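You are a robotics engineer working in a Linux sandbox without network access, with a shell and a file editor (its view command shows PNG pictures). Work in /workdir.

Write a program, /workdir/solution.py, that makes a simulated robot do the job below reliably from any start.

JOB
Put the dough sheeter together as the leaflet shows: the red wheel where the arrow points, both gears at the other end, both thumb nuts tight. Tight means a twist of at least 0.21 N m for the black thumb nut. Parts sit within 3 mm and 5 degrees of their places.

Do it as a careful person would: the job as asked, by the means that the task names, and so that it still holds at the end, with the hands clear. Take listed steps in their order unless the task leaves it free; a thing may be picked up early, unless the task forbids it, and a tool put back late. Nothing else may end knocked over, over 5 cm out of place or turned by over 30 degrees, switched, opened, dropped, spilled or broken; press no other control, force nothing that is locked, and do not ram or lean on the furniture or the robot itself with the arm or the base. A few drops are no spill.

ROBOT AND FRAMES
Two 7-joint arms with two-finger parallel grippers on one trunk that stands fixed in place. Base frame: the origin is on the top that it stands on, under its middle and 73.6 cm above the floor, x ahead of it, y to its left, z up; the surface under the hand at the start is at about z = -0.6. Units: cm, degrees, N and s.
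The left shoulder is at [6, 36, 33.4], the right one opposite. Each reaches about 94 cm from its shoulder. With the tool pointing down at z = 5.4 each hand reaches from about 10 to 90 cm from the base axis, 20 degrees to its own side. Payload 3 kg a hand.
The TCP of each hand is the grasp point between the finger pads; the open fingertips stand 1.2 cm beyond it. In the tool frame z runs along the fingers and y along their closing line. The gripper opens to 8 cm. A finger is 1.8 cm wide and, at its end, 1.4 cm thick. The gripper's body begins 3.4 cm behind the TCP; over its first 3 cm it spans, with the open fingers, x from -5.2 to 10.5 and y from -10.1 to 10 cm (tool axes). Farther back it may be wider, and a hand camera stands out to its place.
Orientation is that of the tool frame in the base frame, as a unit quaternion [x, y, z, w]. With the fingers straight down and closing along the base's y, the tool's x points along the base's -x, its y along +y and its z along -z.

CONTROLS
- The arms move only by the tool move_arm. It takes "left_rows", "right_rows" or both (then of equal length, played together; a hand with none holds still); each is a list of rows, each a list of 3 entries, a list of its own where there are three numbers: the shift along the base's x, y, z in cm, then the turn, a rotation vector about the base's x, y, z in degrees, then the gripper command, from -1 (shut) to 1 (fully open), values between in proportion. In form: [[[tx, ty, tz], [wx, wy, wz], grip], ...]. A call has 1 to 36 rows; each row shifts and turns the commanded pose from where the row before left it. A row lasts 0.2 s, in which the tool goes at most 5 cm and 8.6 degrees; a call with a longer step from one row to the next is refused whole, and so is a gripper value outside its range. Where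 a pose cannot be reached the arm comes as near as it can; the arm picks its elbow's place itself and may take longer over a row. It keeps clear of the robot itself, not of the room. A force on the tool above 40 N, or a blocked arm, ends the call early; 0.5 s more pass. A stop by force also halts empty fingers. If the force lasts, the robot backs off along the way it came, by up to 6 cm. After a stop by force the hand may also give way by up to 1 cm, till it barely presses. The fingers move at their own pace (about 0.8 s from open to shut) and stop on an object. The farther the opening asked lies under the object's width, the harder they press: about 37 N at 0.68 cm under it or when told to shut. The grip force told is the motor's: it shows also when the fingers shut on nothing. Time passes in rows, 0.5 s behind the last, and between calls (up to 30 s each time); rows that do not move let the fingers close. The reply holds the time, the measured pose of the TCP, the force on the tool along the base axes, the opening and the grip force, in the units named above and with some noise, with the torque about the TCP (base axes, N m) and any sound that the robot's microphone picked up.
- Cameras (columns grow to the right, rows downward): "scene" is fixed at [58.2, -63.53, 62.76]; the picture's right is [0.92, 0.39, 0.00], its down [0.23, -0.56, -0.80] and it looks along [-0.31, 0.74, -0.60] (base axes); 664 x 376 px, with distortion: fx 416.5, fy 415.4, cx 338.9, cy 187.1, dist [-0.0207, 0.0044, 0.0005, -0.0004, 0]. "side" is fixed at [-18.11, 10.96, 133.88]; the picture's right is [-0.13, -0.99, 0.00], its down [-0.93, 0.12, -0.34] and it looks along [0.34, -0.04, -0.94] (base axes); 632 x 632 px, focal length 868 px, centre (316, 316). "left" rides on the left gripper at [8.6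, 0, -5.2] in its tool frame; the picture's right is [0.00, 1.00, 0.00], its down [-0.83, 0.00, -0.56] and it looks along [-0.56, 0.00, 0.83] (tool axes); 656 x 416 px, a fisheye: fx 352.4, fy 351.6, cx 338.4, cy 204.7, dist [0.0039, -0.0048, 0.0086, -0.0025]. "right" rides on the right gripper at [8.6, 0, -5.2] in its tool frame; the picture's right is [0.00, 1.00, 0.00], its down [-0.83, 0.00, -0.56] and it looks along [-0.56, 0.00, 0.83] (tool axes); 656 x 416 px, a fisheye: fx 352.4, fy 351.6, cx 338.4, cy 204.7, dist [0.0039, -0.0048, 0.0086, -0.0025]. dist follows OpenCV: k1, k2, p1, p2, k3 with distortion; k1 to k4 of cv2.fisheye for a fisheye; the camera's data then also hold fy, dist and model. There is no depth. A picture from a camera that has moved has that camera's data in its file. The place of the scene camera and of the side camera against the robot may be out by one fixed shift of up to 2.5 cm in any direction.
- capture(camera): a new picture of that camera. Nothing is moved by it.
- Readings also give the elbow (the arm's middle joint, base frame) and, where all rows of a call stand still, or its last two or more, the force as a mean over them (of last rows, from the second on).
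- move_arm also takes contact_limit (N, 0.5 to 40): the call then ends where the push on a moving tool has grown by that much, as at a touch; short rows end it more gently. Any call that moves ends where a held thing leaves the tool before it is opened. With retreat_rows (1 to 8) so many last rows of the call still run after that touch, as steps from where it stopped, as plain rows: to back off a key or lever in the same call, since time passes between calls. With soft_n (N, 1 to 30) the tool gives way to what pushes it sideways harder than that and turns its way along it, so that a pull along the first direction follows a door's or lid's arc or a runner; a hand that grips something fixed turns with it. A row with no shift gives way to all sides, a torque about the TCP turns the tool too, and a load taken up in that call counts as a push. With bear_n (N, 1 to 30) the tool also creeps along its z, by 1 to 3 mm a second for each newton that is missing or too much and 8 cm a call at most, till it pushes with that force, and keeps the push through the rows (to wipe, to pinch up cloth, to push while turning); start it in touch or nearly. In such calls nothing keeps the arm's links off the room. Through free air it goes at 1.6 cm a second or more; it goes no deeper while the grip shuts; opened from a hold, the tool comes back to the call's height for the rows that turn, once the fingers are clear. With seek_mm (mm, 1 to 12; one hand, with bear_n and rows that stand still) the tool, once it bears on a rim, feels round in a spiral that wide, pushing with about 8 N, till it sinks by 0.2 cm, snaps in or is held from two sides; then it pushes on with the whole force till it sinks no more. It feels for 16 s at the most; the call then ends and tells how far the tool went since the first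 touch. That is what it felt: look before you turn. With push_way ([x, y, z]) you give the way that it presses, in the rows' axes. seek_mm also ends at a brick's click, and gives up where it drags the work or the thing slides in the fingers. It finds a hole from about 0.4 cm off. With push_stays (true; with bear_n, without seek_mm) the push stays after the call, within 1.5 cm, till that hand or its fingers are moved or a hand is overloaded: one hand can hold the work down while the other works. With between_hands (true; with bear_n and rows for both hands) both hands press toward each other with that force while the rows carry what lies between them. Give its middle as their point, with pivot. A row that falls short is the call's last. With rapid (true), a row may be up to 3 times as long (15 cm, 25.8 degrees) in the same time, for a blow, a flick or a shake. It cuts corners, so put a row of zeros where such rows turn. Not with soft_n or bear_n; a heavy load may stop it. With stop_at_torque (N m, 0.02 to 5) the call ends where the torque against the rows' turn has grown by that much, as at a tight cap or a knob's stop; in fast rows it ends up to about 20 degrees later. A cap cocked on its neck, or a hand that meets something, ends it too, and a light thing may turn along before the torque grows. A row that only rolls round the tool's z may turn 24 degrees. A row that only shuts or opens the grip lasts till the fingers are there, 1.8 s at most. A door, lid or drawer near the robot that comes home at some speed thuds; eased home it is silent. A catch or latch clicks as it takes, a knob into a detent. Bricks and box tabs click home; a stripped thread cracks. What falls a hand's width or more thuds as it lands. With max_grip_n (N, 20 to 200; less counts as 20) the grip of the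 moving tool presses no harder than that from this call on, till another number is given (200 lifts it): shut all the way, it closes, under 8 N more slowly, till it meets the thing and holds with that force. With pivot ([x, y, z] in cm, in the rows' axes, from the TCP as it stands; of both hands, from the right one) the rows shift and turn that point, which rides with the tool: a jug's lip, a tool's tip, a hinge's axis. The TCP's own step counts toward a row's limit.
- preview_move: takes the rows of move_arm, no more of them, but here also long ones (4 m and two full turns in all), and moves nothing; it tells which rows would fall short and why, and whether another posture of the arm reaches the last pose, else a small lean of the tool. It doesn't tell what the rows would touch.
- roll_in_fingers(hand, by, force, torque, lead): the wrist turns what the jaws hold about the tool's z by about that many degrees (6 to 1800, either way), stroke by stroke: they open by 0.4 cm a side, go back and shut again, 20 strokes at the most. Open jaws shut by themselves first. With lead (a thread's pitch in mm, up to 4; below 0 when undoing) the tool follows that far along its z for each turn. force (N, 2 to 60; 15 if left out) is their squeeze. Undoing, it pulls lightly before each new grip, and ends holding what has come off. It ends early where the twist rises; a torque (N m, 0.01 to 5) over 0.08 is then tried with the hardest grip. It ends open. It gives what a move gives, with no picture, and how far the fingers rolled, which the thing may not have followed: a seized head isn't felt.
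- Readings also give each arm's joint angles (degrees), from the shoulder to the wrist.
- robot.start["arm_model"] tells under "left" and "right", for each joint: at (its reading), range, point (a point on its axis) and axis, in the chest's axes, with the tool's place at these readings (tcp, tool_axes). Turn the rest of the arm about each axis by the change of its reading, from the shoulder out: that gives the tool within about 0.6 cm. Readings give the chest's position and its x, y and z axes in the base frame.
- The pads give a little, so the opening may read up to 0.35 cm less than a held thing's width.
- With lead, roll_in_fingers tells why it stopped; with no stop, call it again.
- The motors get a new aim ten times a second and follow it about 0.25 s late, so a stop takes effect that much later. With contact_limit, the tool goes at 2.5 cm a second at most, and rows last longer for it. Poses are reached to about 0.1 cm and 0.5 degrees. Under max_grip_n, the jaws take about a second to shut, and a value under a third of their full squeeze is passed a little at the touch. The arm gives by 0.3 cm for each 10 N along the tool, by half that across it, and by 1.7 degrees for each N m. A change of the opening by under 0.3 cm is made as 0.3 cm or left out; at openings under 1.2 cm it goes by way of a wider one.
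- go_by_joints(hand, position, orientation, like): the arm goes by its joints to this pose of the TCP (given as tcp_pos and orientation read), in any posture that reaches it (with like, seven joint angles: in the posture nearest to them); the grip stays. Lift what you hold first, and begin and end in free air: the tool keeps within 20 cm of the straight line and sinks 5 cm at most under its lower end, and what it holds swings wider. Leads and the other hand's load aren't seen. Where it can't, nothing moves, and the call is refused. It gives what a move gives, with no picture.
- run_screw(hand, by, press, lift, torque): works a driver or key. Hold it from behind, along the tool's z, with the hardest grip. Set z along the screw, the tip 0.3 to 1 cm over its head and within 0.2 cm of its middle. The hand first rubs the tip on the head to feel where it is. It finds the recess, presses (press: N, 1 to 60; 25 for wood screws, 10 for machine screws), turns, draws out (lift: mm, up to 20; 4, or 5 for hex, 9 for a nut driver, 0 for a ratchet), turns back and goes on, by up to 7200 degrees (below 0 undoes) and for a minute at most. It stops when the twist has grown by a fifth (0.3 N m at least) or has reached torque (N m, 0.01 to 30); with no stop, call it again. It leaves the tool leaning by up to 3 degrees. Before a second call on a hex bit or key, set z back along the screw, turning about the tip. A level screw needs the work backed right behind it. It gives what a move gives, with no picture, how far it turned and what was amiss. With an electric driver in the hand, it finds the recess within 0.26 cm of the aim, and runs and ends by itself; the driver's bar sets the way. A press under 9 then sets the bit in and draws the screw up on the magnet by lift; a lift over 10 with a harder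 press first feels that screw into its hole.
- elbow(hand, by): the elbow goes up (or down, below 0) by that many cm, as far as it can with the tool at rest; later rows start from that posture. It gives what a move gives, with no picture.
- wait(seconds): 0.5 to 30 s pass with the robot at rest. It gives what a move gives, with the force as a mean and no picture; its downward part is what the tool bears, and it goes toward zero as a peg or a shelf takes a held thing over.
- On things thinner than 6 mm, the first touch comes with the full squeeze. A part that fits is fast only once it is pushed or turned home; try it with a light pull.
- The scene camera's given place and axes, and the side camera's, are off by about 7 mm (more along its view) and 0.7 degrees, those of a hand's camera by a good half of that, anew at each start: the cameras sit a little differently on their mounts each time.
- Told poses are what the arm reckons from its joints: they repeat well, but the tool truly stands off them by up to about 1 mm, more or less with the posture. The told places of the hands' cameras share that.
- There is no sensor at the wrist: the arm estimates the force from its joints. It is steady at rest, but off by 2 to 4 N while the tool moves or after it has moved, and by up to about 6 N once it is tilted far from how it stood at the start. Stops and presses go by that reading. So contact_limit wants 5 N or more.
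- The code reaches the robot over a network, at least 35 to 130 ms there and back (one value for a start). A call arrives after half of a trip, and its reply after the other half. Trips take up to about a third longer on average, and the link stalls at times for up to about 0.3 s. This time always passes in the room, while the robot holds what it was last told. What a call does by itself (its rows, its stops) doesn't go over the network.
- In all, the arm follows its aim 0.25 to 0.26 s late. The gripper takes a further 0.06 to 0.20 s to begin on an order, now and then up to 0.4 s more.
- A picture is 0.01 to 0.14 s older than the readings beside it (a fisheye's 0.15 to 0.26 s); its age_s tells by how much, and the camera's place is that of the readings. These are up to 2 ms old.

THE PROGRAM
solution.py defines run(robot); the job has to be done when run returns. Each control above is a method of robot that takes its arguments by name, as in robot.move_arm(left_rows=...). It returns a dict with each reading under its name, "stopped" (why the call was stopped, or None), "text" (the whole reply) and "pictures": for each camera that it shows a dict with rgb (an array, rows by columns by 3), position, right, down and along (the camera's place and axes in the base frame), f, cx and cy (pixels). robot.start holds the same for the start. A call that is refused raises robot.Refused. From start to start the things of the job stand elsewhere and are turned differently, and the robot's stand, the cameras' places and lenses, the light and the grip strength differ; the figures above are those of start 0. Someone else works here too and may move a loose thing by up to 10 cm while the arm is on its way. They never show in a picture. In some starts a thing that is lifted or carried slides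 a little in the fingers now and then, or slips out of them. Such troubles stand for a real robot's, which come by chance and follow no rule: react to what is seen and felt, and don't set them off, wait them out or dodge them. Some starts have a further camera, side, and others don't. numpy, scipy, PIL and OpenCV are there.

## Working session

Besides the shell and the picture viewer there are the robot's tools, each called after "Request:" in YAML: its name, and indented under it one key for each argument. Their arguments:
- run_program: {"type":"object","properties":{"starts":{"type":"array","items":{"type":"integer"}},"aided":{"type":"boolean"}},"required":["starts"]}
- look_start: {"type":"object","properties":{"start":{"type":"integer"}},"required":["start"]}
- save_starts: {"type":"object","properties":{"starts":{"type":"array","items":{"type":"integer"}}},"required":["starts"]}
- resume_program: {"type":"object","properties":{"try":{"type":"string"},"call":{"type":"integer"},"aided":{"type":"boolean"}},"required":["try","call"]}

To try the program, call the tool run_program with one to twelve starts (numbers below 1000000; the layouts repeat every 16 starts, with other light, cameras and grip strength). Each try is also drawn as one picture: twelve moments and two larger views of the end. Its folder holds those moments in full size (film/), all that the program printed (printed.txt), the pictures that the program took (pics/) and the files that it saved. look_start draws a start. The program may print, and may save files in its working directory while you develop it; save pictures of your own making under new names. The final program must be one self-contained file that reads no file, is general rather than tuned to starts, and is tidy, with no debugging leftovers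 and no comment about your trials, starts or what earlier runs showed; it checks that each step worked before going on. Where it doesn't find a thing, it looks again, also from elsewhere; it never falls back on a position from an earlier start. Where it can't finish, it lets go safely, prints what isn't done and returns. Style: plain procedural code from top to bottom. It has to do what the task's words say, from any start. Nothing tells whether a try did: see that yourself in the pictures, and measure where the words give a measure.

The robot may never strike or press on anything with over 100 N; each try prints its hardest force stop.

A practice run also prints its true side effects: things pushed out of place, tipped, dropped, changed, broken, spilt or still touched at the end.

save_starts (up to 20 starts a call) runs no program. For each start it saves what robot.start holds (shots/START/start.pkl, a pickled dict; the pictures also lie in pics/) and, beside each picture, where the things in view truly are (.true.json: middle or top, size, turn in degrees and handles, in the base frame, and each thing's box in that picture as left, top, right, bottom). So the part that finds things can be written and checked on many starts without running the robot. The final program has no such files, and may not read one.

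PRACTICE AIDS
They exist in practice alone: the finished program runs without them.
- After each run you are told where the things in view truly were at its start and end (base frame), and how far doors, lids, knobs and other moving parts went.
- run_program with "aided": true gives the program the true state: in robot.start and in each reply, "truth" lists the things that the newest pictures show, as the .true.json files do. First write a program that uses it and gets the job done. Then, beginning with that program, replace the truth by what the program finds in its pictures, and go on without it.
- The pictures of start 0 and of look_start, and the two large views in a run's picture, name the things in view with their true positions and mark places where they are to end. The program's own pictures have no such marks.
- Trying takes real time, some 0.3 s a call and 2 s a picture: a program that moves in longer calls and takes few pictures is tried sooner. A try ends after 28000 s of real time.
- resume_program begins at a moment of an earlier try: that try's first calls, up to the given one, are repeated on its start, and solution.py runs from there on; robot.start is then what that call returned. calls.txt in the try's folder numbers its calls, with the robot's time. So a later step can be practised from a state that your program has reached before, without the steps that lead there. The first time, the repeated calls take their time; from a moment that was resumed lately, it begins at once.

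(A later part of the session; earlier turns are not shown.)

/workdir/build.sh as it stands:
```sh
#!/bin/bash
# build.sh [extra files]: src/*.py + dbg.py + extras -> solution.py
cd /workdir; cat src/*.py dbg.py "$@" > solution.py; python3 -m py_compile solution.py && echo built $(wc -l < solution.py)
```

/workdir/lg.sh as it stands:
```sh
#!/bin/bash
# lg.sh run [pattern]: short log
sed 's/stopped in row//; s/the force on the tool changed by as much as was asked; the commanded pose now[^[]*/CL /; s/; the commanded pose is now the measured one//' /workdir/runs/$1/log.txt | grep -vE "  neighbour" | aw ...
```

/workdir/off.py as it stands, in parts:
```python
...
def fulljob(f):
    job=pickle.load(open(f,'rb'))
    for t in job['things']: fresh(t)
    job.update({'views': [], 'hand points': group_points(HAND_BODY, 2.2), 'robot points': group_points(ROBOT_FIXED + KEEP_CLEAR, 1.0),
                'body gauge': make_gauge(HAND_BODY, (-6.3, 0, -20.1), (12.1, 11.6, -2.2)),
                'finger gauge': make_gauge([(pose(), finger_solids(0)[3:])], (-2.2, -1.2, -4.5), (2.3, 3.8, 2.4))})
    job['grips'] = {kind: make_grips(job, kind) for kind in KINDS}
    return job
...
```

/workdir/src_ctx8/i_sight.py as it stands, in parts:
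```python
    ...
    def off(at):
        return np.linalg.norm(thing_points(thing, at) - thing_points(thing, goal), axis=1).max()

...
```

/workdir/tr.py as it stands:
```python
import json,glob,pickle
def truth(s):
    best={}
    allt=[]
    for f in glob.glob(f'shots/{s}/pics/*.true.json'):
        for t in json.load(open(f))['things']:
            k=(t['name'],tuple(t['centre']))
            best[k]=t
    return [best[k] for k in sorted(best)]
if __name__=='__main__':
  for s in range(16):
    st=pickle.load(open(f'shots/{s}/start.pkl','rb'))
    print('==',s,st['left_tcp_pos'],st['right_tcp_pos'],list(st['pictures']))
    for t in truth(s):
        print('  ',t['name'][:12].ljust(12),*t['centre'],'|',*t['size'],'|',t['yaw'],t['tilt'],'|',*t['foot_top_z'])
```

```bash
cd /workdir && export OMP_NUM_THREADS=1 && cat off.py | head -60; python3 - <<'E'
exec(open('/workdir/off.py').read())
job=fulljob('runs/021_start4/c01.pkl')
for t in job['things']: print(t['kind'],t['pose'][:3,3].round(1),t.get('worth'))
E
ls runs/021_start4 | grep -v pkl; head -c 2500 runs/021_start4/printed.txt
```

```text
"""Offline helpers: exec all of src, load saved views."""
import glob,os,sys,time,pickle
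exec(''.join(open(f).read() for f in sorted(glob.glob('/workdir/src/*.py'))))
np.set_printoptions(precision=2,suppress=True,linewidth=200)
from tr import truth
def debug(*w): print(*w)
def keep_view(job,view,p): view['name']='x'
def load_view(f):
    small,hand,mount,opening,clock,joints=pickle.load(open(f,'rb')); p=dict(small); p['rgb']=cv2.imdecode(p['rgb'],1)
    v=make_view(p,hand,mount,opening); v['name']=os.path.basename(f)[:-4]; v['told']=mount; v['joints']=joints; v['clock']=clock; return v
def load_run(d): return [load_view(f) for f in sorted(glob.glob(d+'/v*.pkl'))]
def survey(s): return load_run('/workdir/runs/%03d_start%d'%(7 if s<12 else 8,s))
def offjob(views):
    m={v['hand']:v['told'] for v in views}
    return {'views':views,'mounts':dict(m),'told mounts':m,'things':[],'held':None}
def bgr(rgb,gamma=0.8): return (255*(np.clip(rgb[:,:,::-1],0,255)/255.)**gamma).astype(np.uint8)
def grid(ims,cols,out,scale=1):
    ims=[i if i.ndim==3 else cv2.cvtColor(i,cv2.COLOR_GRAY2BGR) for i in ims]
    while len(ims)%cols: ims.append(ims[0]*0)
    M=np.vstack([np.hstack(ims[k:k+cols]) for k in range(0,len(ims),cols)])
    if scale!=1: M=cv2.resize(M,None,fx=scale,fy=scale,interpolation=cv2.INTER_AREA if scale<1 else cv2.INTER_CUBIC)
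    cv2.imwrite(out,M)
def label(im,t):
    im=np.ascontiguousarray(im); cv2.putText(im,str(t),(3,14),0,0.5,(0,255,255),1); return im
def overlay(job,view,things,sc=1,crop=None,colour=(255,0,255),focus=0):
    im=cv2.resize(bgr(view['rgb'],0.7),None,fx=sc,fy=sc,interpolation=cv2.INTER_CUBIC); back=inverse(camera_of(job,view))
    for t in things:
        e=visible_edges(view,t['model'],back@t['pose'],t['scale'],[])
        for p in e['pixels']: cv2.circle(im,tuple(np.round((p+0.5)*sc-0.5).astype(int)),1 if sc>1.5 else 0,colour,-1)
    if crop:
        c=project(view['lens'],apply(back,things[focus]['pose'][:3,3]))*sc
        im=cv2.getRectSubPix(im,crop,tuple(map(float,np.round(np.clip(c,-500,4000)))))
    return label(im,view.get('name',''))
def roomjob(s):
    V=survey(s); job=offjob(V); job.update(pickle.load(open('/workdir/rooms.pkl','rb'))[s]); return job
def mosaic(job,V,h,things,cell=0.125,box=(0,70,-55,65)):
    G=np.stack(np.meshgrid(np.arange(box[0],box[1],cell),np.arange(box[2],box[3],cell),indexing='ij'),-1)
    cells=np.dstack([G,np.full(G.shape[:2],h)]); tot=0; W=1e-9
    for v in V:
        p=apply(inverse(camera_of(job,v)),cells); span=np.linalg.norm(p,axis=-1); px=project(v['lens'],p)
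        w=sample(clear_pixels(job,v,things),px)*((camera_of(job,v)[2,3]-h)/span)**12*(40/span)**2
        im=sample(v['rgb'],px).astype(np.float32); tot=tot+im*w[...,None]; W=W+w
    return (tot/W[...,None])[::-1,::-1]
NAMES={'wheel roller':'wheel roller','plain roller':'plain roller','bridge':'green bridge','plate':'white feed plate','block':'brass block','nut':'black thumb nut'}
def centre_of(t):
    p=model_points(t['model']); c=(p.min(0)+p.max(0))/2
    if t['kind']=='wheel roller': c[0]=(12.3-9.55)/2
    return apply(t['pose'],c*t['scale'])
def versus(t,T):
    c=centre_of(t); m=min([x for x in T if x['name']==NAMES[t['kind']]],key=lambda x:np.linalg.norm(c-x['centre']))
    per={'wheel roller':360,'plain roller':360}.get(t['kind'],180)
    dy=(heading(t['pose'][:3,0])-m['yaw']+per/2)%per-per/2
    tilt=np.degrees(np.arccos(np.clip(t['pose'][2,2],-1,1))) if 'roller' not in t['kind'] else np.degrees(np.arcsin(t['pose'][2,0]))
    return c-m['centre'],(0 if t['kind']=='nut' else dy),tilt,m['tilt']
def fresh(t):
    if t['kind'] in MODELS: t['model']=MODELS[t['kind']]
    elif t['model']['solids'].shape[1]==8: t['model']=model(np.c_[t['model']['solids'],np.zeros(len(t['model']['solids']))],t['model']['spacing'])
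def fulljob(f):
    job=pickle.load(open(f,'rb'))
    for t in job['things']: fresh(t)
frame [35.9 -1.6 -0.7] None
leaflet [61.6  0.6 13. ] None
wheel roller [ 33.9 -41.8   1.9] 0.37215835
plain roller [ 37.1 -25.5   4.1] 0.34768057
bridge [37.5 25.1  0.8] 0.44063812
plate [ 59.5 -29.9  -0.8] 0.5883885
plate [47.4 27.5 -0.7] 0.4635156
block [35.5 -0.7  1.2] 0.50583947
block [29.1  6.4  1.2] 0.492117
block [45.7 12.   0.3] 0.4454668
block [15.1  2.8  0.3] 0.40797183
nut [19.3 -8.8  0.1] 0.58137834
nut [  0.2 -64.    0.3] 0.5385172862621674
rest [ 33.1 -27.9  -0.8] None
board [30.9 24.8 -0.7] None
calls.txt
film
film.png
log.txt
pics
printed.txt
solution.py
Stopped: the thumb nut could not be fitted.
Not done: thumb nut, feed plate, feed plate.
```

```bash
cd /workdir && ./build.sh && grep -n "^RESUME" solution.py | cut -c1-50
```

```text
built 2535
2448:RESUME = None
```

Request:
run_program:
  starts: [4,13,16,18,21,22,24,25,26,28]

```text
start 4: the program ran to its end; ended at 1534 s after 686 calls; force stops 2, the hardest at 70 N; side effects: none; picture: runs/026_start4/film.png
truly, at the start (base frame, cm): wheel roller middle [32.7, -41.1, 2.2], turned 149.0 degrees; plain roller middle [36.7, -24.9, 4.2], turned -58.0 degrees; brass block middle [29.1, 6.5, 1.2], turned 15.0 degrees; brass block middle [15.1, 3.0, 0.4], turned 5.0 degrees; brass block middle [45.8, 12.1, 0.4], turned -26.0 degrees; brass block middle [35.6, -0.7, 1.2], turned 168.0 degrees; green bridge middle [37.6, 25.2, 2.4], turned -85.0 degrees; white feed plate middle [47.6, 27.6, 0.5], turned 98.0 degrees; white feed plate middle [59.4, -29.9, 0.5], turned -42.0 degrees; black thumb nut middle [12.3, 24.7, 0.1], turned 15.0 degrees; black thumb nut middle [19.2, -8.8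, 0.1], turned -115.0 degrees; leaflet middle [63.0, 0.7, 12.2], turned -84.0 degrees; roller rest middle [33.2, -27.9, 1.8], turned -58.0 degrees
truly, at the end (base frame, cm): wheel roller middle [36.2, -2.9, 4.7], turned -85.0 degrees; plain roller middle [36.0, -0.8, 8.9], turned -85.0 degrees; brass block middle [35.4, 5.6, 11.0], turned -85.0 degrees; brass block middle [36.6, -8.6, 6.8], turned 95.0 degrees; brass block middle [35.4, 5.6, 6.8], turned 95.0 degrees; brass block middle [36.6, -8.6, 11.0], turned 95.0 degrees; green bridge middle [36.1, -1.5, 13.5], turned -85.0 degrees; white feed plate middle [30.0, -2.1, 7.2], turned -85.0 degrees; white feed plate middle [41.9, -1.0, 7.2], turned 95.0 degrees; black thumb nut middle [38.6, -8.5, 13.7], turned 95.0 degrees; black thumb nut middle [33.4, 5.4, 13.7], turned 37.0 degrees
The dough sheeter is put together.

start 13: the program ran to its end; ended at 1840 s after 856 calls; force stops 0; side effects: none; picture: runs/026_start13/film.png
truly, at the start (base frame, cm): wheel roller middle [47.7, -8.5, 2.3], turned 86.0 degrees; plain roller middle [36.7, -25.4, 4.1], turned -103.0 degrees; brass block middle [31.0, 24.4, 1.6], turned -167.0 degrees; brass block middle [48.3, 4.8, 0.6], turned -80.0 degrees; brass block middle [19.6, 2.0, 0.6], turned 69.0 degrees; brass block middle [57.3, 29.8, 0.6], turned -121.0 degrees; green bridge middle [42.5, 24.4, 2.7], turned -75.0 degrees; white feed plate middle [17.0, 45.0, 0.7], turned -50.0 degrees; white feed plate middle [20.6, -7.1, 0.7], turned 127.0 degrees; black thumb nut middle [45.2, 42.8, 0.2], turned -151.0 degrees; black thumb nut middle [27.1, 31.3, 1.3], turned 32.0 degrees; leaflet middle [62.5, 0.1, 13.0], turned -92.0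 degrees; sheeter parts board middle [34.5, 27.1, 0.5], turned -90.0 degrees; roller rest middle [32.5, -25.1, 1.9], turned -103.0 degrees
truly, at the end (base frame, cm): wheel roller middle [34.6, -0.2, 4.7], turned -92.0 degrees; plain roller middle [34.7, 1.7, 8.5], turned -92.0 degrees; brass block middle [34.9, 7.7, 10.5], turned 88.0 degrees; brass block middle [34.9, 7.8, 6.6], turned -92.0 degrees; brass block middle [34.4, -5.7, 6.6], turned 88.0 degrees; brass block middle [34.4, -5.7, 10.5], turned -92.0 degrees; green bridge middle [34.6, 1.0, 12.9], turned -92.0 degrees; white feed plate middle [40.3, 0.8, 7.0], turned -92.0 degrees; white feed plate middle [29.1, 1.3, 7.0], turned 88.0 degrees; black thumb nut middle [36.3, -5.7, 13.0], turned -121.0 degrees; black thumb nut middle [33.0, 7.8, 13.0], turned -65.0 degrees
The bridge slipped out of the fingers; looking for it.
The plate slipped out of the fingers; looking for it.
The dough sheeter is put together.

start 16: the program ran to its end; ended at 2345 s after 1167 calls; force stops 0; side effects: none; picture: runs/026_start16/film.png
truly, at the start (base frame, cm): wheel roller middle [13.4, -9.2, 2.4], turned 93.0 degrees; plain roller middle [33.8, -24.1, 4.4], turned -96.0 degrees; brass block middle [41.0, 18.8, 1.6], turned 91.0 degrees; brass block middle [27.7, 6.9, 1.3], turned -144.0 degrees; brass block middle [18.6, 8.8, 0.5], turned 43.0 degrees; brass block middle [35.3, -3.7, 1.3], turned 33.0 degrees; green bridge middle [39.4, 32.2, 2.7], turned 90.0 degrees; white feed plate middle [46.4, -2.6, 0.6], turned 83.0 degrees; white feed plate middle [44.2, -19.1, 0.6], turned -78.0 degrees; black thumb nut middle [3.6, 21.1, 0.2], turned 140.0 degrees; black thumb nut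 middle [28.9, 19.2, 1.2], turned -11.0 degrees; leaflet middle [60.9, -2.7, 12.3], turned -91.0 degrees; sheeter parts board middle [33.7, 29.1, 0.4], turned -82.0 degrees
truly, at the end (base frame, cm): wheel roller middle [33.0, -1.1, 5.0], turned -91.0 degrees; plain roller middle [33.1, 1.1, 9.2], turned -91.0 degrees; brass block middle [33.2, 7.7, 7.1], turned -91.0 degrees; brass block middle [33.2, 7.7, 11.3], turned -91.0 degrees; brass block middle [32.9, -6.9, 7.1], turned 89.0 degrees; brass block middle [32.9, -6.9, 11.3], turned -91.0 degrees; green bridge middle [33.1, 0.4, 13.9], turned 89.0 degrees; white feed plate middle [27.0, 0.5, 7.5], turned 89.0 degrees; white feed plate middle [39.1, 0.3, 7.5], turned -91.0 degrees; black thumb nut middle [35.0, -6.9, 14.1], turned -31.0 degrees; black thumb nut middle [31.1, 7.7, 14.1], turned -93.0 degrees
The dough sheeter is put together.

start 18: the program ran to its end; ended at 1551 s after 671 calls; force stops 0; side effects: none; picture: runs/026_start18/film.png
truly, at the start (base frame, cm): wheel roller middle [22.1, -14.5, 3.0], turned -13.0 degrees; plain roller middle [30.1, -32.9, 4.5], turned -68.0 degrees; brass block middle [36.7, 6.8, 0.7], turned -147.0 degrees; brass block middle [22.5, 4.6, 0.7], turned 124.0 degrees; brass block middle [22.8, -0.2, 0.7], turned 0.0 degrees; brass block middle [37.6, -2.3, 1.5], turned -106.0 degrees; green bridge middle [15.0, 7.6, 1.0], turned 88.0 degrees; white feed plate middle [56.3, 20.8, 0.8], turned 134.0 degrees; white feed plate middle [53.9, -38.7, 0.8], turned 17.0 degrees; black thumb nut middle [46.7, 20.5, 0.4], turned 154.0 degrees; black thumb nut middle [46.8, 7.6, 0.4], turned -91.0 degrees; leaflet middle [63.1, -6.5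, 13.0], turned -90.0 degrees; sheeter parts board middle [32.8, 20.0, 0.5], turned -90.0 degrees; roller rest middle [26.1, -35.2, 2.1], turned -68.0 degrees
truly, at the end (base frame, cm): wheel roller middle [35.2, -7.9, 5.1], turned -90.0 degrees; plain roller middle [35.3, -5.8, 9.2], turned -90.0 degrees; brass block middle [35.3, 0.7, 11.3], turned -90.0 degrees; brass block middle [35.2, -13.7, 7.2], turned 90.0 degrees; brass block middle [35.2, 0.7, 7.2], turned -90.0 degrees; brass block middle [35.3, -13.7, 11.3], turned 90.0 degrees; green bridge middle [35.3, -6.4, 13.9], turned 90.0 degrees; white feed plate middle [29.3, -6.5, 7.6], turned -90.0 degrees; white feed plate middle [41.2, -6.5, 7.6], turned -90.0 degrees; black thumb nut middle [37.3, -13.7, 14.0], turned -47.0 degrees; black thumb nut middle [33.2, 0.7, 14.0], turned -77.0 degrees
The dough sheeter is put together.

start 21: the program ran to its end; ended at 1312 s after 627 calls; force stops 0; side effects: none; picture: runs/026_start21/film.png
truly, at the start (base frame, cm): wheel roller middle [19.2, -17.0, 2.7], turned 71.0 degrees; plain roller middle [35.1, -23.0, 4.6], turned -103.0 degrees; brass block middle [19.2, 10.0, 1.0], turned -1.0 degrees; brass block middle [19.4, 30.7, 1.9], turned 114.0 degrees; brass block middle [19.1, 3.6, 1.0], turned 46.0 degrees; brass block middle [32.7, 22.2, 1.4], turned -34.0 degrees; green bridge middle [35.1, 35.6, 3.0], turned -85.0 degrees; white feed plate middle [55.5, 35.3, 1.1], turned -148.0 degrees; white feed plate middle [50.2, -22.7, 1.1], turned 36.0 degrees; black thumb nut middle [20.3, 36.3, 1.6], turned 118.0 degrees; black thumb nut middle [26.0, 18.8, 0.6], turned 152.0 degrees; leaflet middle [61.0, 7.9, 12.8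], turned -84.0 degrees; roller rest middle [30.7, -22.7, 2.3], turned -103.0 degrees; sheeter parts board middle [28.4, 35.0, 0.8], turned -85.0 degrees
truly, at the end (base frame, cm): wheel roller middle [35.7, 4.5, 5.1], turned -86.0 degrees; plain roller middle [35.6, 6.4, 9.1], turned -86.0 degrees; brass block middle [35.1, 12.6, 11.1], turned 94.0 degrees; brass block middle [36.1, -1.1, 11.1], turned 94.0 degrees; brass block middle [36.1, -1.1, 7.1], turned -86.0 degrees; brass block middle [35.1, 12.6, 7.1], turned -86.0 degrees; green bridge middle [35.6, 5.7, 13.6], turned -86.0 degrees; white feed plate middle [41.3, 6.1, 7.5], turned 94.0 degrees; white feed plate middle [29.9, 5.4, 7.5], turned -87.0 degrees; black thumb nut middle [38.0, -0.9, 13.7], turned 8.0 degrees; black thumb nut middle [33.2, 12.4, 13.7], turned -115.0 degrees
The dough sheeter is put together.

start 22: the program ran to its end; ended at 1438 s after 606 calls; force stops 0; side effects: none; picture: runs/026_start22/film.png
truly, at the start (base frame, cm): wheel roller middle [11.9, -12.0, 2.3], turned 85.0 degrees; plain roller middle [34.5, -17.2, 4.3], turned -96.0 degrees; brass block middle [17.3, 9.5, 0.3], turned 107.0 degrees; brass block middle [26.1, 50.3, 0.3], turned 43.0 degrees; brass block middle [33.6, 50.5, 0.3], turned 88.0 degrees; brass block middle [23.5, 38.8, 0.3], turned -156.0 degrees; green bridge middle [46.4, 24.4, 2.1], turned 65.0 degrees; white feed plate middle [67.1, 35.2, 0.4], turned 77.0 degrees; white feed plate middle [44.5, -5.7, 0.4], turned 33.0 degrees; black thumb nut middle [36.4, 43.3, 0.9], turned -114.0 degrees; black thumb nut middle [33.9, 31.9, 0.9], turned -179.0 degrees; leaflet middle [64.0, 6.3, 11.7], turned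 -96.0 degrees; sheeter parts board middle [37.5, 32.8, 0.0], turned -92.0 degrees
truly, at the end (base frame, cm): wheel roller middle [36.1, 7.6, 4.9], turned -96.0 degrees; plain roller middle [36.4, 9.8, 9.3], turned -96.0 degrees; brass block middle [37.1, 16.6, 7.1], turned -95.0 degrees; brass block middle [35.6, 1.5, 11.5], turned 84.0 degrees; brass block middle [37.1, 16.6, 11.5], turned 84.0 degrees; brass block middle [35.6, 1.5, 7.1], turned 84.0 degrees; green bridge middle [36.4, 9.0, 14.3], turned 84.0 degrees; white feed plate middle [42.6, 8.5, 7.6], turned -96.0 degrees; white feed plate middle [30.0, 9.8, 7.6], turned 84.0 degrees; black thumb nut middle [37.7, 1.3, 14.4], turned 160.0 degrees; black thumb nut middle [34.9, 16.8, 14.4], turned 100.0 degrees
The bridge slipped out of the fingers; looking for it.
The dough sheeter is put together.

start 24: the program ran to its end; ended at 1619 s after 748 calls; force stops 0; side effects: none; picture: runs/026_start24/film.png
truly, at the start (base frame, cm): wheel roller middle [10.2, -12.3, 2.3], turned 77.0 degrees; plain roller middle [31.2, -25.8, 4.3], turned -101.0 degrees; brass block middle [47.1, 40.8, 0.7], turned 73.0 degrees; brass block middle [20.6, -1.0, 0.4], turned 62.0 degrees; brass block middle [11.6, 19.2, 0.4], turned 72.0 degrees; brass block middle [26.3, -10.5, 0.4], turned 74.0 degrees; green bridge middle [39.0, 26.6, 2.4], turned 79.0 degrees; white feed plate middle [54.7, 30.6, 0.5], turned -156.0 degrees; white feed plate middle [43.2, -14.3, 0.5], turned 94.0 degrees; black thumb nut middle [17.2, 29.9, 0.0], turned -146.0 degrees; black thumb nut middle [31.5, 21.5, 0.6], turned 79.0 degrees; leaflet middle [60.1, 1.2, 11.8], turned -96.0 degrees; sheeter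 parts board middle [34.2, 34.2, 0.2], turned -95.0 degrees
truly, at the end (base frame, cm): wheel roller middle [32.2, 2.5, 4.9], turned -96.0 degrees; plain roller middle [32.4, 4.7, 9.2], turned -96.0 degrees; brass block middle [33.0, 11.4, 11.3], turned 84.0 degrees; brass block middle [33.0, 11.3, 7.0], turned -95.0 degrees; brass block middle [31.6, -3.4, 7.0], turned 84.0 degrees; brass block middle [31.6, -3.4, 11.3], turned -96.0 degrees; green bridge middle [32.3, 3.9, 14.0], turned 84.0 degrees; white feed plate middle [26.1, 4.5, 7.5], turned 85.0 degrees; white feed plate middle [38.5, 3.4, 7.5], turned 85.0 degrees; black thumb nut middle [33.7, -3.6, 14.1], turned 176.0 degrees; black thumb nut middle [31.0, 11.5, 14.1], turned 30.0 degrees
The dough sheeter is put together.

start 25: the program ran to its end; ended at 2522 s after 1226 calls; force stops 0; side effects: none; picture: runs/026_start25/film.png
truly, at the start (base frame, cm): wheel roller middle [21.8, -17.9, 3.0], turned 177.0 degrees; plain roller middle [36.8, -14.7, 4.5], turned -87.0 degrees; brass block middle [24.1, 22.8, 0.7], turned 57.0 degrees; brass block middle [19.3, 35.2, 1.8], turned -77.0 degrees; brass block middle [15.6, 16.8, 0.7], turned 34.0 degrees; brass block middle [56.4, 40.4, 0.7], turned 180.0 degrees; green bridge middle [31.8, 43.6, 2.9], turned 115.0 degrees; white feed plate middle [43.0, 38.6, 0.8], turned -89.0 degrees; white feed plate middle [54.8, -20.6, 0.8], turned 149.0 degrees; black thumb nut middle [22.5, 28.1, 1.4], turned 88.0 degrees; black thumb nut middle [41.2, 26.0, 0.4], turned -7.0 degrees; leaflet middle [59.1, 12.1, 12.6], turned -84.0 degrees
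truly, at the end (base frame, cm): wheel roller middle [31.5, 8.0, 5.2], turned -85.0 degrees; plain roller middle [31.4, 10.0, 9.4], turned -84.0 degrees; brass block middle [30.7, 16.6, 7.3], turned -84.0 degrees; brass block middle [30.7, 16.6, 11.5], turned -84.0 degrees; brass block middle [32.1, 2.1, 7.3], turned 96.0 degrees; brass block middle [32.1, 2.1, 11.5], turned 96.0 degrees; green bridge middle [31.4, 9.3, 14.1], turned 95.0 degrees; white feed plate middle [25.4, 8.8, 7.7], turned -84.0 degrees; white feed plate middle [37.4, 10.0, 7.7], turned -84.0 degrees; black thumb nut middle [28.6, 16.4, 14.2], turned -128.0 degrees; black thumb nut middle [34.2, 2.4, 14.2], turned 45.0 degrees
The dough sheeter is put together.

start 26: the program ran to its end; ended at 2025 s after 919 calls; force stops 0; side effects: none; picture: runs/026_start26/film.png
truly, at the start (base frame, cm): wheel roller middle [14.2, -16.8, 2.3], turned -176.0 degrees; plain roller middle [41.1, -17.2, 4.4], turned -110.0 degrees; brass block middle [46.4, 50.7, 0.4], turned -150.0 degrees; brass block middle [15.5, 21.5, 0.3], turned 153.0 degrees; brass block middle [32.3, 60.8, 0.3], turned -3.0 degrees; brass block middle [34.4, 5.0, 1.2], turned -58.0 degrees; green bridge middle [44.5, 22.3, 1.4], turned 122.0 degrees; white feed plate middle [51.8, 42.2, 0.4], turned -95.0 degrees; white feed plate middle [14.0, 8.0, 0.4], turned 31.0 degrees; black thumb nut middle [36.2, 55.4, 0.4], turned 143.0 degrees; black thumb nut middle [36.1, 41.7, 1.0], turned -118.0 degrees; leaflet middle [61.5, 13.7, 11.9], turned -94.0 degrees; sheeter parts board middle [33.1, 42.3, 0.1], turned -94.0 degrees
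truly, at the end (base frame, cm): wheel roller middle [33.6, 14.1, 5.0], turned -94.0 degrees; plain roller middle [33.8, 16.4, 9.5], turned -94.0 degrees; brass block middle [33.2, 8.0, 11.7], turned 86.0 degrees; brass block middle [34.2, 23.4, 7.3], turned -94.0 degrees; brass block middle [34.2, 23.4, 11.7], turned 86.0 degrees; brass block middle [33.2, 8.0, 7.3], turned -94.0 degrees; green bridge middle [33.7, 15.6, 14.5], turned 86.0 degrees; white feed plate middle [40.1, 15.3, 7.7], turned 86.0 degrees; white feed plate middle [27.3, 16.2, 7.7], turned 86.0 degrees; black thumb nut middle [35.4, 7.8, 14.7], turned 76.0 degrees; black thumb nut middle [32.1, 23.5, 14.7], turned 120.0 degrees
The dough sheeter is put together.

start 28: the program ran to its end; ended at 2451 s after 1450 calls; force stops 0; side effects: none; picture: runs/026_start28/film.png
truly, at the start (base frame, cm): wheel roller middle [17.0, -19.7, 2.8], turned 141.0 degrees; plain roller middle [36.7, -27.3, 4.3], turned -79.0 degrees; brass block middle [28.2, 41.4, 0.6], turned -113.0 degrees; brass block middle [16.3, 1.1, 0.6], turned 162.0 degrees; brass block middle [11.0, 22.3, 0.6], turned 26.0 degrees; brass block middle [22.3, 29.3, 1.5], turned 154.0 degrees; green bridge middle [38.8, 20.7, 2.6], turned -92.0 degrees; white feed plate middle [50.4, 26.0, 0.7], turned -34.0 degrees; white feed plate middle [54.8, -38.1, 0.7], turned 159.0 degrees; black thumb nut middle [27.0, 19.0, 1.2], turned 156.0 degrees; black thumb nut middle [36.8, 8.6, 0.3], turned -105.0 degrees; leaflet middle [57.8, -2.0, 12.1], turned -82.0 degrees; sheeter parts board middle [30.8, 23.3, 0.4], turned -85.0 degrees; roller rest middle [32.5, -28.8, 2.0], turned -79.0 degrees
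truly, at the end (base frame, cm): wheel roller middle [35.7, -4.2, 4.8], turned -85.0 degrees; plain roller middle [35.5, -2.2, 8.9], turned -85.0 degrees; brass block middle [36.1, -9.8, 10.9], turned 95.0 degrees; brass block middle [35.0, 4.1, 6.8], turned 95.0 degrees; brass block middle [36.2, -9.9, 6.8], turned 95.0 degrees; brass block middle [35.0, 4.0, 10.9], turned -85.0 degrees; green bridge middle [35.6, -2.8, 13.4], turned -85.0 degrees; white feed plate middle [31.6, -2.8, 7.1], turned -85.0 degrees; white feed plate middle [18.1, 5.1, 0.7], turned -60.0 degrees; black thumb nut middle [33.0, 3.8, 13.5], turned -159.0 degrees; black thumb nut middle [38.1, -9.7, 13.5], turned 49.0 degrees
Stopped: the feed plate could not be fitted.
Not done: feed plate, feed plate.
```

```bash
cd /workdir && ./lg.sh 026_start28 . 190 | awk '/step 9/{f=1} f' | head -150
```

```text
[1278   71] == checkpoint 13 step 9 clock 1245.3 MB 307
[1286   71] inspect plate ['v130', 'v131'] 0.59 [50.38 25.87 -0.44] [ 0.04  0.01 -0.02] [0. 0. 1.]
[1287   72] plan plate left exact 7.8 tilt 10 [5.14 0.16 2.4 ] 2.5 7.5 0
[1291   72] still there v132 0.54 0.82 [-0.03  0.13 -0.02] 0.2
[1294   72] still there v133 0.6 0.8 [ 0.02 -0.01 -0.03] 0.3
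[1296   72] take left True [-0.03 -0.01 -0.05]
[1297   72] closed 0.4 0.46 [-0.1, 0.2, 1.6] 25.6
[1301   72] lifted 0.4 [-0.8, -0.2, -0.1] [-0.03, 0.01, 0.04]
[1302   72] seat v134 0.71 [-0.06  0.07  0.12] [0.39 0.15 0.22]
[1307   72] put in plate height 10.5 entry 0.63 short 0 tilt 10 [  56.92  -10.13    0.    155.83  -17.24   30.16 -103.57]
[1308   72] seat v135 0.69 [0.   0.   0.04] [-0.06 -0.4  -0.08]
[1308   72] frame v135 0.62 [ 0.01 -0.06 -0.  ] [0.01 0.   0.18]
[1315   72] seat doubtful 0.0
[1315   72] seat v136 0.71 [-0.   0.   0.4] [ 0.   -9.01 -0.  ]
[1315   72] frame v136 0.0 [-0.  0. -0.] [-0.  0. -0.]
[1321   72] push (0, 0) [ 0.04 -0.01  0.23] [-1.9, 2.0, 8.7] [-0.13, 0.02, 0.15] v137
[1331   73] seated ['v138', 'v139'] 0.18 [ 0.04 -0.07  0.24] 0.45
[1340   73] seated ['v138', 'v139', 'v140', 'v141'] 0.2 [ 0.08 -0.03 -0.01] 0.21
[1341   74] seated? 0.2 [ 0.08 -0.03 -0.01] 0.21
[1342   74] == checkpoint 14 step 9 clock 1324.5 MB 307
[1350   75] inspect plate ['v142', 'v143', 'v144'] 0.3 [31.31 -3.1   6.83] [1.43 0.34 0.86] [0.01 0.07 1.  ]
[1502  142] == checkpoint 15 step 9 clock 1462.6 MB 332
[1510  142] inspect plate ['v169', 'v170'] 0.76 [ 54.78 -38.11  -0.54] [-0.06 -0.06 -0.15] [0. 0. 1.]
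[1511  143] plan plate right exact 7.8 tilt 10 [ 5.14 -0.16  2.4 ] 2.5 7.5 0
[1514  143] still there v171 0.71 1.0 [ 0.04  0.05 -0.03] 0.2
[1517  143] still there v172 0.66 0.99 [-0.04 -0.01 -0.05] 0.1
[1519  143] take right True [-0.03 -0.01 -0.  ]
[1520  143] closed 0.4 0.46 [-1.8, -0.5, 1.8] 24.8
[1524  143] lifted 0.4 [0.6, -0.7, -1.8] [0.13, -0.05, 0.01]
[1525  143] seat v173 0.71 [-0.05  0.02  0.09] [-0.    0.07  0.08]
[1530  143] put in plate height 10.5 entry 0.63 short 0 tilt 10 [ 49.6  -19.48   0.   165.81 -15.54  27.53  58.25]
[1531  143] seat v174 0.71 [-0.02 -0.    0.02] [-0.03 -0.15 -0.19]
[1531  144] frame v174 0.52 [ 0.02  0.06 -0.02] [ 0.01 -0.01  0.06]
[1536  144]   ! creep glide right  15 (right hand): CL [30.   -8.5  11.78] off [-0.02  0.07  0.2 ] 0.3 F [-0.7, 0.8, 2.6] w 0.4
[1537  144] seat v175 0.74 [-0.   -0.01  0.  ] [-0.37 -0.07  0.03]
[1537  144] frame v175 0.45 [ 0.05  0.04 -0.11] [ 0.02 -0.01  0.18]
[1539  144]   ! creep glide right  4 (right hand): CL [30.   -8.53 11.73] off [-0.01  0.07  2.23] 0.4 F [-0.7, 0.6, 2.4] w 0.4
[1542  144]   ! push_home glide right  3 (right hand): CL [30.01 -8.51 11.73] off [0.01 0.02 3.56] 0.3 F [0.0, 0.1, 2.1] w 0.4
[1543  144] push (0, 0) [-0.    0.09  3.36] [0.0, 0.1, 2.1] [0.0, 0.03, -0.01] v176
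[1547  144]   ! push_home glide right  4 (right hand): CL [30.11 -8.53 11.71] off [-0.01 -0.01  3.54] 0.4 F [-0.3, -1.1, 3.8] w 0.4
[1548  144] push (0, 0.12) [0.1  0.07 3.34] [-0.3, -1.1, 3.8] [0.15, 0.13, 0.0] v177
[1553  144]   ! push_home glide right  4 (right hand): CL [29.92 -8.51 11.72] off [0.04 0.03 3.55] 0.3 F [-0.5, -0.8, 3.1] w 0.4
[1553  144] push (0, -0.12) [-0.09  0.09  3.35] [-0.5, -0.8, 3.1] [0.17, 0.07, -0.07] v178
[1558  144]   ! push_home glide right  4 (right hand): CL [29.93 -8.69 11.73] off [-0.08 -0.04  3.56] 0.4 F [-0.5, 1.0, 2.0] w 0.4
[1559  144] push (0.12, 0) [-0.08 -0.09  3.36] [-0.5, 1.0, 2.0] [-0.04, 0.09, -0.05] v179
[1563  144]   ! push_home glide right  4 (right hand): CL [30.05 -8.43 11.74] off [ 0.06 -0.02  3.57] 0.2 F [-0.6, 1.1, 2.1] w 0.4
[1565  144] push (-0.12, 0) [0.04 0.17 3.37] [-0.6, 1.1, 2.1] [-0.06, 0.0, -0.08] v180
[1569  144] seat v181 0.72 [-0.01  0.    0.02] [-0.2  -0.06  0.03]
[1569  144] frame v181 0.51 [ 0.02  0.04 -0.02] [ 0.01 -0.01  0.13]
[1575  144]   ! creep glide right  4 (right hand): CL [29.95 -8.51 11.71] off [-0.04  0.06  2.11] 0.4 F [-0.9, 1.1, 3.8] w 0.4
[1576  144] seat v182 0.73 [ 0.01 -0.   -0.01] [-0.47  0.1   0.05]
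[1576  144] frame v182 0.48 [ 0.05  0.07 -0.1 ] [ 0.01 -0.01  0.13]
[1578  144]   ! creep glide right  3 (right hand): CL [29.96 -8.52 11.7 ] off [-0.06  0.07  2.18] 0.6 F [-0.6, 1.2, 3.2] w 0.4
[1581  144]   ! push_home glide right  3 (right hand): CL [29.96 -8.56 11.68] off [ 0.   -0.04  3.49] 0.0 F [-0.8, 1.6, 2.5] w 0.4
[1582  144] push (0, 0) [-0.06  0.03  3.29] [-0.8, 1.6, 2.5] [-0.01, -0.04, 0.03] v183
[1586  144]   ! push_home glide right  4 (right hand): CL [30.08 -8.48 11.72] off [0.   0.03 3.53] 0.1 F [-1.1, 0.7, 3.5] w 0.4
[1587  144] push (0, 0.12) [0.06 0.11 3.33] [-1.1, 0.7, 3.5] [0.07, -0.02, 0.05] v184
[1591  144]   ! push_home glide right  4 (right hand): CL [29.85 -8.51 11.69] off [0.01 0.02 3.5 ] 0.2 F [-0.4, -0.4, 3.5] w 0.4
[1592  144] push (0, -0.12) [-0.17  0.08  3.3 ] [-0.4, -0.4, 3.5] [0.17, -0.01, 0.07] v185
[1596  144]   ! push_home glide right  3 (right hand): CL [29.98 -8.65 11.68] off [ 0.01 -0.01  3.49] 0.6 F [0.1, 0.1, 2.0] w 0.4
[1597  144] push (0.12, 0) [-0.04 -0.06  3.29] [0.1, 0.1, 2.0] [0.19, 0.05, 0.11] v186
[1602  144]   ! push_home glide right  4 (right hand): CL [29.94 -8.39 11.69] off [-0.01  0.01  3.5 ] 0.2 F [0.4, 0.8, 2.2] w 0.4
[1603  144] push (-0.12, 0) [-0.08  0.2   3.3 ] [0.4, 0.8, 2.2] [0.02, 0.08, 0.15] v187
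[1616  144] laid [18.    5.   -0.45] [ 0.04 -0.   -0.22]
[1619  144] == checkpoint 16 step 9 clock 1560.4 MB 332
[1624  145] inspect plate ['v188', 'v189'] 0.61 [17.94  4.97 -0.54] [-0.06 -0.03 -0.09] [ 0. -0.  1.]
[1625  146] plan plate right exact 7.8 tilt 10 [ 5.14 -0.16  2.4 ] 2.5 7.5 0
[1627  146] still there v190 0.77 0.43 [-0.03 -0.01 -0.02] 0.1
[1631  146] still there v191 0.71 0.44 [ 0.04  0.02 -0.01] 0.0
[1633  146] take right True [-0.05 -0.02 -0.01]
[1634  146] closed 0.4 0.46 [-0.7, -0.3, 2.3] 25.4
[1638  146] lifted 0.4 [0.6, -0.3, -0.8] [0.18, 0.13, -0.08]
[1638  146] seat v192 0.72 [0.02 0.02 0.18] [ 0.21 -0.17 -0.02]
[1645  146] put in plate height 10.5 entry 0.63 short 0 tilt 10 [ 49.54 -19.65   0.   165.82 -15.02  27.55  57.8 ]
[1646  146] seat v193 0.67 [ 0.   -0.01  0.05] [-0.24 -0.1   0.11]
[1646  146] frame v193 0.51 [ 0.06  0.06 -0.03] [ 0.01 -0.01  0.03]
[1652  146]   ! creep glide right  3 (right hand): CL [30.01 -8.52 11.84] off [-0.06  0.09  2.14] 0.3 F [-0.4, -1.2, 2.3] w 0.4
[1652  146] seat v194 0.73 [-0.04  0.   -0.01] [-0.29  0.09 -0.18]
[1653  146] frame v194 0.45 [ 0.02  0.07 -0.09] [ 0.02 -0.03  0.13]
[1655  146]   ! creep glide right  3 (right hand): CL [30.   -8.49 11.82] off [-0.05  0.07  2.21] 0.6 F [-0.4, -0.9, 1.5] w 0.4
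[1658  146]   ! push_home glide right  3 (right hand): CL [30.01 -8.53 11.83] off [ 0.01 -0.04  3.54] 0.0 F [-1.1, -0.2, 2.1] w 0.4
[1659  146] push (0, 0) [-0.04  0.03  3.34] [-1.1, -0.2, 2.1] [0.04, 0.01, 0.06] v195
[1663  146]   ! push_home glide right  3 (right hand): CL [30.14 -8.49 11.82] off [ 0.02 -0.01  3.53] 0.0 F [-1.6, -0.3, 2.5] w 0.4
[1664  146] push (0, 0.12) [0.09 0.07 3.33] [-1.6, -0.3, 2.5] [0.05, 0.03, 0.09] v196
[1668  147]   ! push_home glide right  3 (right hand): CL [29.87 -8.46 11.81] off [-0.01  0.04  3.52] 0.0 F [-0.5, 0.3, 2.3] w 0.4
[1669  147] push (0, -0.12) [-0.18  0.1   3.32] [-0.5, 0.3, 2.3] [0.13, 0.01, 0.08] v197
[1673  147]   ! push_home glide right  4 (right hand): CL [29.99 -8.62 11.8 ] off [-0.02 -0.01  3.51] 0.2 F [0.1, 0.3, 1.0] w 0.4
[1674  147] push (0.12, 0) [-0.06 -0.06  3.31] [0.1, 0.3, 1.0] [0.04, 0.06, 0.06] v198
[1679  147]   ! push_home glide right  3 (right hand): CL [30.   -8.35 11.82] off [0.01 0.02 3.53] 0.0 F [0.2, 0.6, 2.6] w 0.4
[1680  147] push (-0.12, 0) [-0.05  0.21  3.33] [0.2, 0.6, 2.6] [0.1, -0.1, 0.03] v199
[1685  147] seat v200 0.71 [-0.01  0.    0.02] [-0.33 -0.03  0.06]
[1685  147] frame v200 0.52 [ 0.02  0.04 -0.02] [ 0.02 -0.01  0.07]
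[1689  147]   ! creep glide right  15 (right hand): CL [30.   -8.57 11.79] off [-0.   -0.05  0.08] 0.4 F [0.5, -0.2, 1.8] w 0.4
[1690  147] seat v201 0.74 [-0.01 -0.   -0.01] [-0.2  -0.08 -0.07]
[1690  147] frame v201 0.48 [ 0.03  0.03 -0.11] [ 0.03 -0.02  0.24]
[1693  147]   ! creep glide right  4 (right hand): CL [30.   -8.52 11.81] off [-0.01  0.05  2.2 ] 0.3 F [0.8, -0.7, 3.2] w 0.4
[1695  147]   ! push_home glide right  4 (right hand): CL [29.98 -8.53 11.81] off [-0.02 -0.01  3.53] 0.1 F [-0.3, -1.0, 3.0] w 0.4
[1696  147] push (0, 0) [-0.03  0.04  3.33] [-0.3, -1.0, 3.0] [0.15, 0.0, 0.07] v202
[1701  147]   ! push_home glide right  3 (right hand): CL [30.13 -8.54 11.78] off [ 0.01 -0.03  3.5 ] 0.5 F [0.8, 0.1, 2.2] w 0.4
[1702  147] push (0, 0.12) [0.12 0.03 3.3 ] [0.8, 0.1, 2.2] [0.1, 0.12, 0.06] v203
[1706  147]   ! push_home glide right  4 (right hand): CL [29.95 -8.46 11.81] off [0.07 0.07 3.53] 0.2 F [0.4, 0.5, 3.3] w 0.4
[1707  147] push (0, -0.12) [-0.06  0.11  3.33] [0.4, 0.5, 3.3] [0.18, 0.08, 0.08] v204
[1711  147]   ! push_home glide right  3 (right hand): CL [29.97 -8.65 11.82] off [-0.04 -0.01  3.54] 0.3 F [0.0, -0.2, 3.1] w 0.4
[1712  147] push (0.12, 0) [-0.04 -0.08  3.34] [0.0, -0.2, 3.1] [0.21, 0.07, 0.01] v205
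[1717  147]   ! push_home glide right  3 (right hand): CL [29.95 -8.42 11.8 ] off [-0.04 -0.02  3.52] 0.2 F [-0.7, -0.4, 2.4] w 0.4
[1717  147] push (-0.12, 0) [-0.06  0.15  3.32] [-0.7, -0.4, 2.4] [0.15, 0.02, 0.05] v206
[1733  147] laid [18.    5.   -0.45] [-0.01  0.05 -0.18]
[1736  147] == checkpoint 17 step 9 clock 1654.2 MB 332
[1741  148] inspect plate ['v207', 'v208'] 0.6 [18.06  4.98 -0.5 ] [ 0.06 -0.02 -0.05] [0. 0. 1.]
[1742  149] plan plate right exact 7.8 tilt 10 [ 5.14 -0.16  2.4 ] 2.5 7.5 0
[1745  149] still there v209 0.68 0.38 [ 0.07  0.04 -0.03] 0.4
[1748  149] still there v210 0.58 0.38 [-0.04 -0.06 -0.04] 0.2
[1750  149] take right True [-0.06  0.   -0.02]
[1751  149] closed 0.4 0.46 [0.6, -0.3, 0.5] 25.2
[1755  149] lifted 0.4 [0.2, -0.5, 0.1] [-0.05, 0.04, -0.14]
[1756  149] seat v211 0.67 [-0.03  0.01  0.08] [-0.15 -0.07  0.17]
[1760  149] put in plate height 10.5 entry 0.63 short 0 tilt 10 [ 49.65 -19.4    0.   165.74 -15.8   27.63  58.44]
[1761  149] seat v212 0.72 [-0.03 -0.    0.04] [ 0.05 -0.42  0.01]
[1761  149] frame v212 0.51 [ 0.01  0.07 -0.01] [ 0.02 -0.    0.06]
[1767  149]   ! creep glide right  3 (right hand): CL [29.96 -8.48 11.73] off [-0.05  0.08  2.14] 0.4 F [-0.2, 1.4, 1.6] w 0.4
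[1768  149] seat v213 0.72 [-0.02  0.    0.01] [-0.39  0.08 -0.04]
[1768  149] frame v213 0.49 [ 0.02  0.06 -0.09] [ 0.02 -0.02  0.15]
[1770  149]   ! creep glide right  4 (right hand): CL [29.94 -8.54 11.72] off [-0.06  0.02  2.2 ] 0.2 F [-0.5, 0.8, 2.3] w 0.4
[1773  149]   ! push_home glide right  4 (right hand): CL [29.93 -8.5  11.73] off [-0.01  0.04  3.54] 0.2 F [-1.1, 1.4, 2.3] w 0.4
[1774  149] push (0, 0) [-0.07  0.06  3.34] [-1.1, 1.4, 2.3] [0.0, 0.04, 0.01] v214
[1778  149]   ! push_home glide right  4 (right hand): CL [30.07 -8.54 11.72] off [ 0.01 -0.01  3.53] 0.2 F [-0.4, 1.3, 2.1] w 0.4
[1779  149] push (0, 0.12) [0.07 0.02 3.33] [-0.4, 1.3, 2.1] [-0.03, 0.08, -0.03] v215
[1784  149]   ! push_home glide right  4 (right hand): CL [29.92 -8.55 11.74] off [ 0.1  -0.    3.55] 0.5 F [0.2, 0.5, 2.3] w 0.4
[1785  149] push (0, -0.12) [-0.08  0.01  3.35] [0.2, 0.5, 2.3] [0.0, 0.18, -0.14] v216
[1789  149]   ! push_home glide right  4 (right hand): CL [29.92 -8.61 11.74] off [-0.03  0.05  3.55] 0.3 F [-0.3, 0.1, 3.4] w 0.4
[1790  149] push (0.12, 0) [-0.08 -0.05  3.35] [-0.3, 0.1, 3.4] [0.04, 0.1, -0.09] v217
[1795  149]   ! push_home glide right  4 (right hand): CL [29.93 -8.48 11.75] off [-0.   -0.06  3.56] 0.2 F [-0.5, -0.2, 4.5] w 0.4
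[1795  149] push (-0.12, 0) [-0.07  0.08  3.36] [-0.5, -0.2, 4.5] [0.04, 0.08, -0.01] v218
[1801  149] seat v219 0.7 [-0.01  0.    0.03] [-0.19  0.05 -0.01]
[1801  149] frame v219 0.52 [ 0.03  0.03 -0.04] [ 0.01 -0.02  0.07]
[1805  149]   ! creep glide right  15 (right hand): CL [29.9  -8.56 11.73] off [-0.04 -0.01  0.14] 0.3 F [-0.2, -0.2, 2.4] w 0.4
[1806  149] seat v220 0.72 [-0.02 -0.   -0.01] [-0.13 -0.04 -0.15]
[1806  150] frame v220 0.45 [ 0.04  0.05 -0.1 ] [ 0.02 -0.02  0.2 ]
[1808  150]   ! creep glide right  3 (right hand): CL [29.89 -8.52 11.74] off [-0.07  0.07  2.23] 0.5 F [-0.5, 0.0, 2.9] w 0.4
[1811  150]   ! push_home glide right  4 (right hand): CL [29.89 -8.51 11.74] off [0.   0.01 3.55] 0.1 F [-0.4, -0.5, 3.0] w 0.4
[1812  150] push (0, 0) [-0.07  0.08  3.35] [-0.4, -0.5, 3.0] [0.16, -0.06, -0.08] v221
[1816  150]   ! push_home glide right  3 (right hand): CL [29.99 -8.55 11.74] off [-0.02 -0.04  3.56] 0.0 F [0.1, -0.2, 2.4] w 0.4
[1817  150] push (0, 0.12) [0.03 0.04 3.35] [0.1, -0.2, 2.4] [0.05, 0.02, -0.1] v222
[1821  150]   ! push_home glide right  4 (right hand): CL [29.82 -8.47 11.73] off [0.05 0.06 3.54] 0.3 F [0.2, -0.4, 2.3] w 0.4
[1822  150] push (0, -0.12) [-0.14  0.12  3.34] [0.2, -0.4, 2.3] [0.02, 0.02, -0.11] v223
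[1826  150]   ! push_home glide right  3 (right hand): CL [29.91 -8.73 11.73] off [ 0.01 -0.09  3.54] 0.4 F [0.4, -0.4, 1.6] w 0.4
[1827  150] push (0.12, 0) [-0.05 -0.14  3.34] [0.4, -0.4, 1.6] [0.09, 0.04, 0.06] v224
[1832  150]   ! push_home glide right  3 (right hand): CL [29.9  -8.36 11.76] off [0.02 0.04 3.58] 0.3 F [-0.2, -0.4, 1.5] w 0.4
[1833  150] push (-0.12, 0) [-0.06  0.23  3.37] [-0.2, -0.4, 1.5] [0.07, -0.05, -0.02] v225
[1846  150] laid [18.    5.   -0.45] [ 0.03 -0.03 -0.2 ]
```

View /workdir/runs/026_start28/film.png

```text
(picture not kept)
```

```bash
cd /workdir && cat sv.py && python3 sv.py 026_start28 135 136 137 138 139 142 -p
```

```text
"""sv.py run view... : overlays of the job's things on saved views"""
exec(open('/workdir/off.py').read())
def state(d,n):
    job=pickle.load(open('%s/s%03d.pkl'%(d,n),'rb'))
    for t in job['things']:
        fresh(t)
    return job
def rundir(r): return glob.glob('/workdir/runs/%s*'%r)[0] if '_' not in r else '/workdir/runs/'+r
if __name__=='__main__':
    d=rundir(sys.argv[1]); ims=[]; plain='-p' in sys.argv
    for n in [int(a) for a in sys.argv[2:] if a[0]!='-']:
        v=load_view('%s/v%03d.pkl'%(d,n)); job=state(d,n)
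        ims.append(overlay(job,v,[] if plain else [t for t in job['things'] if t['kind'] in KINDS]))
    grid(ims,2 if len(ims)<7 else 3,'/workdir/v/a.png')
```

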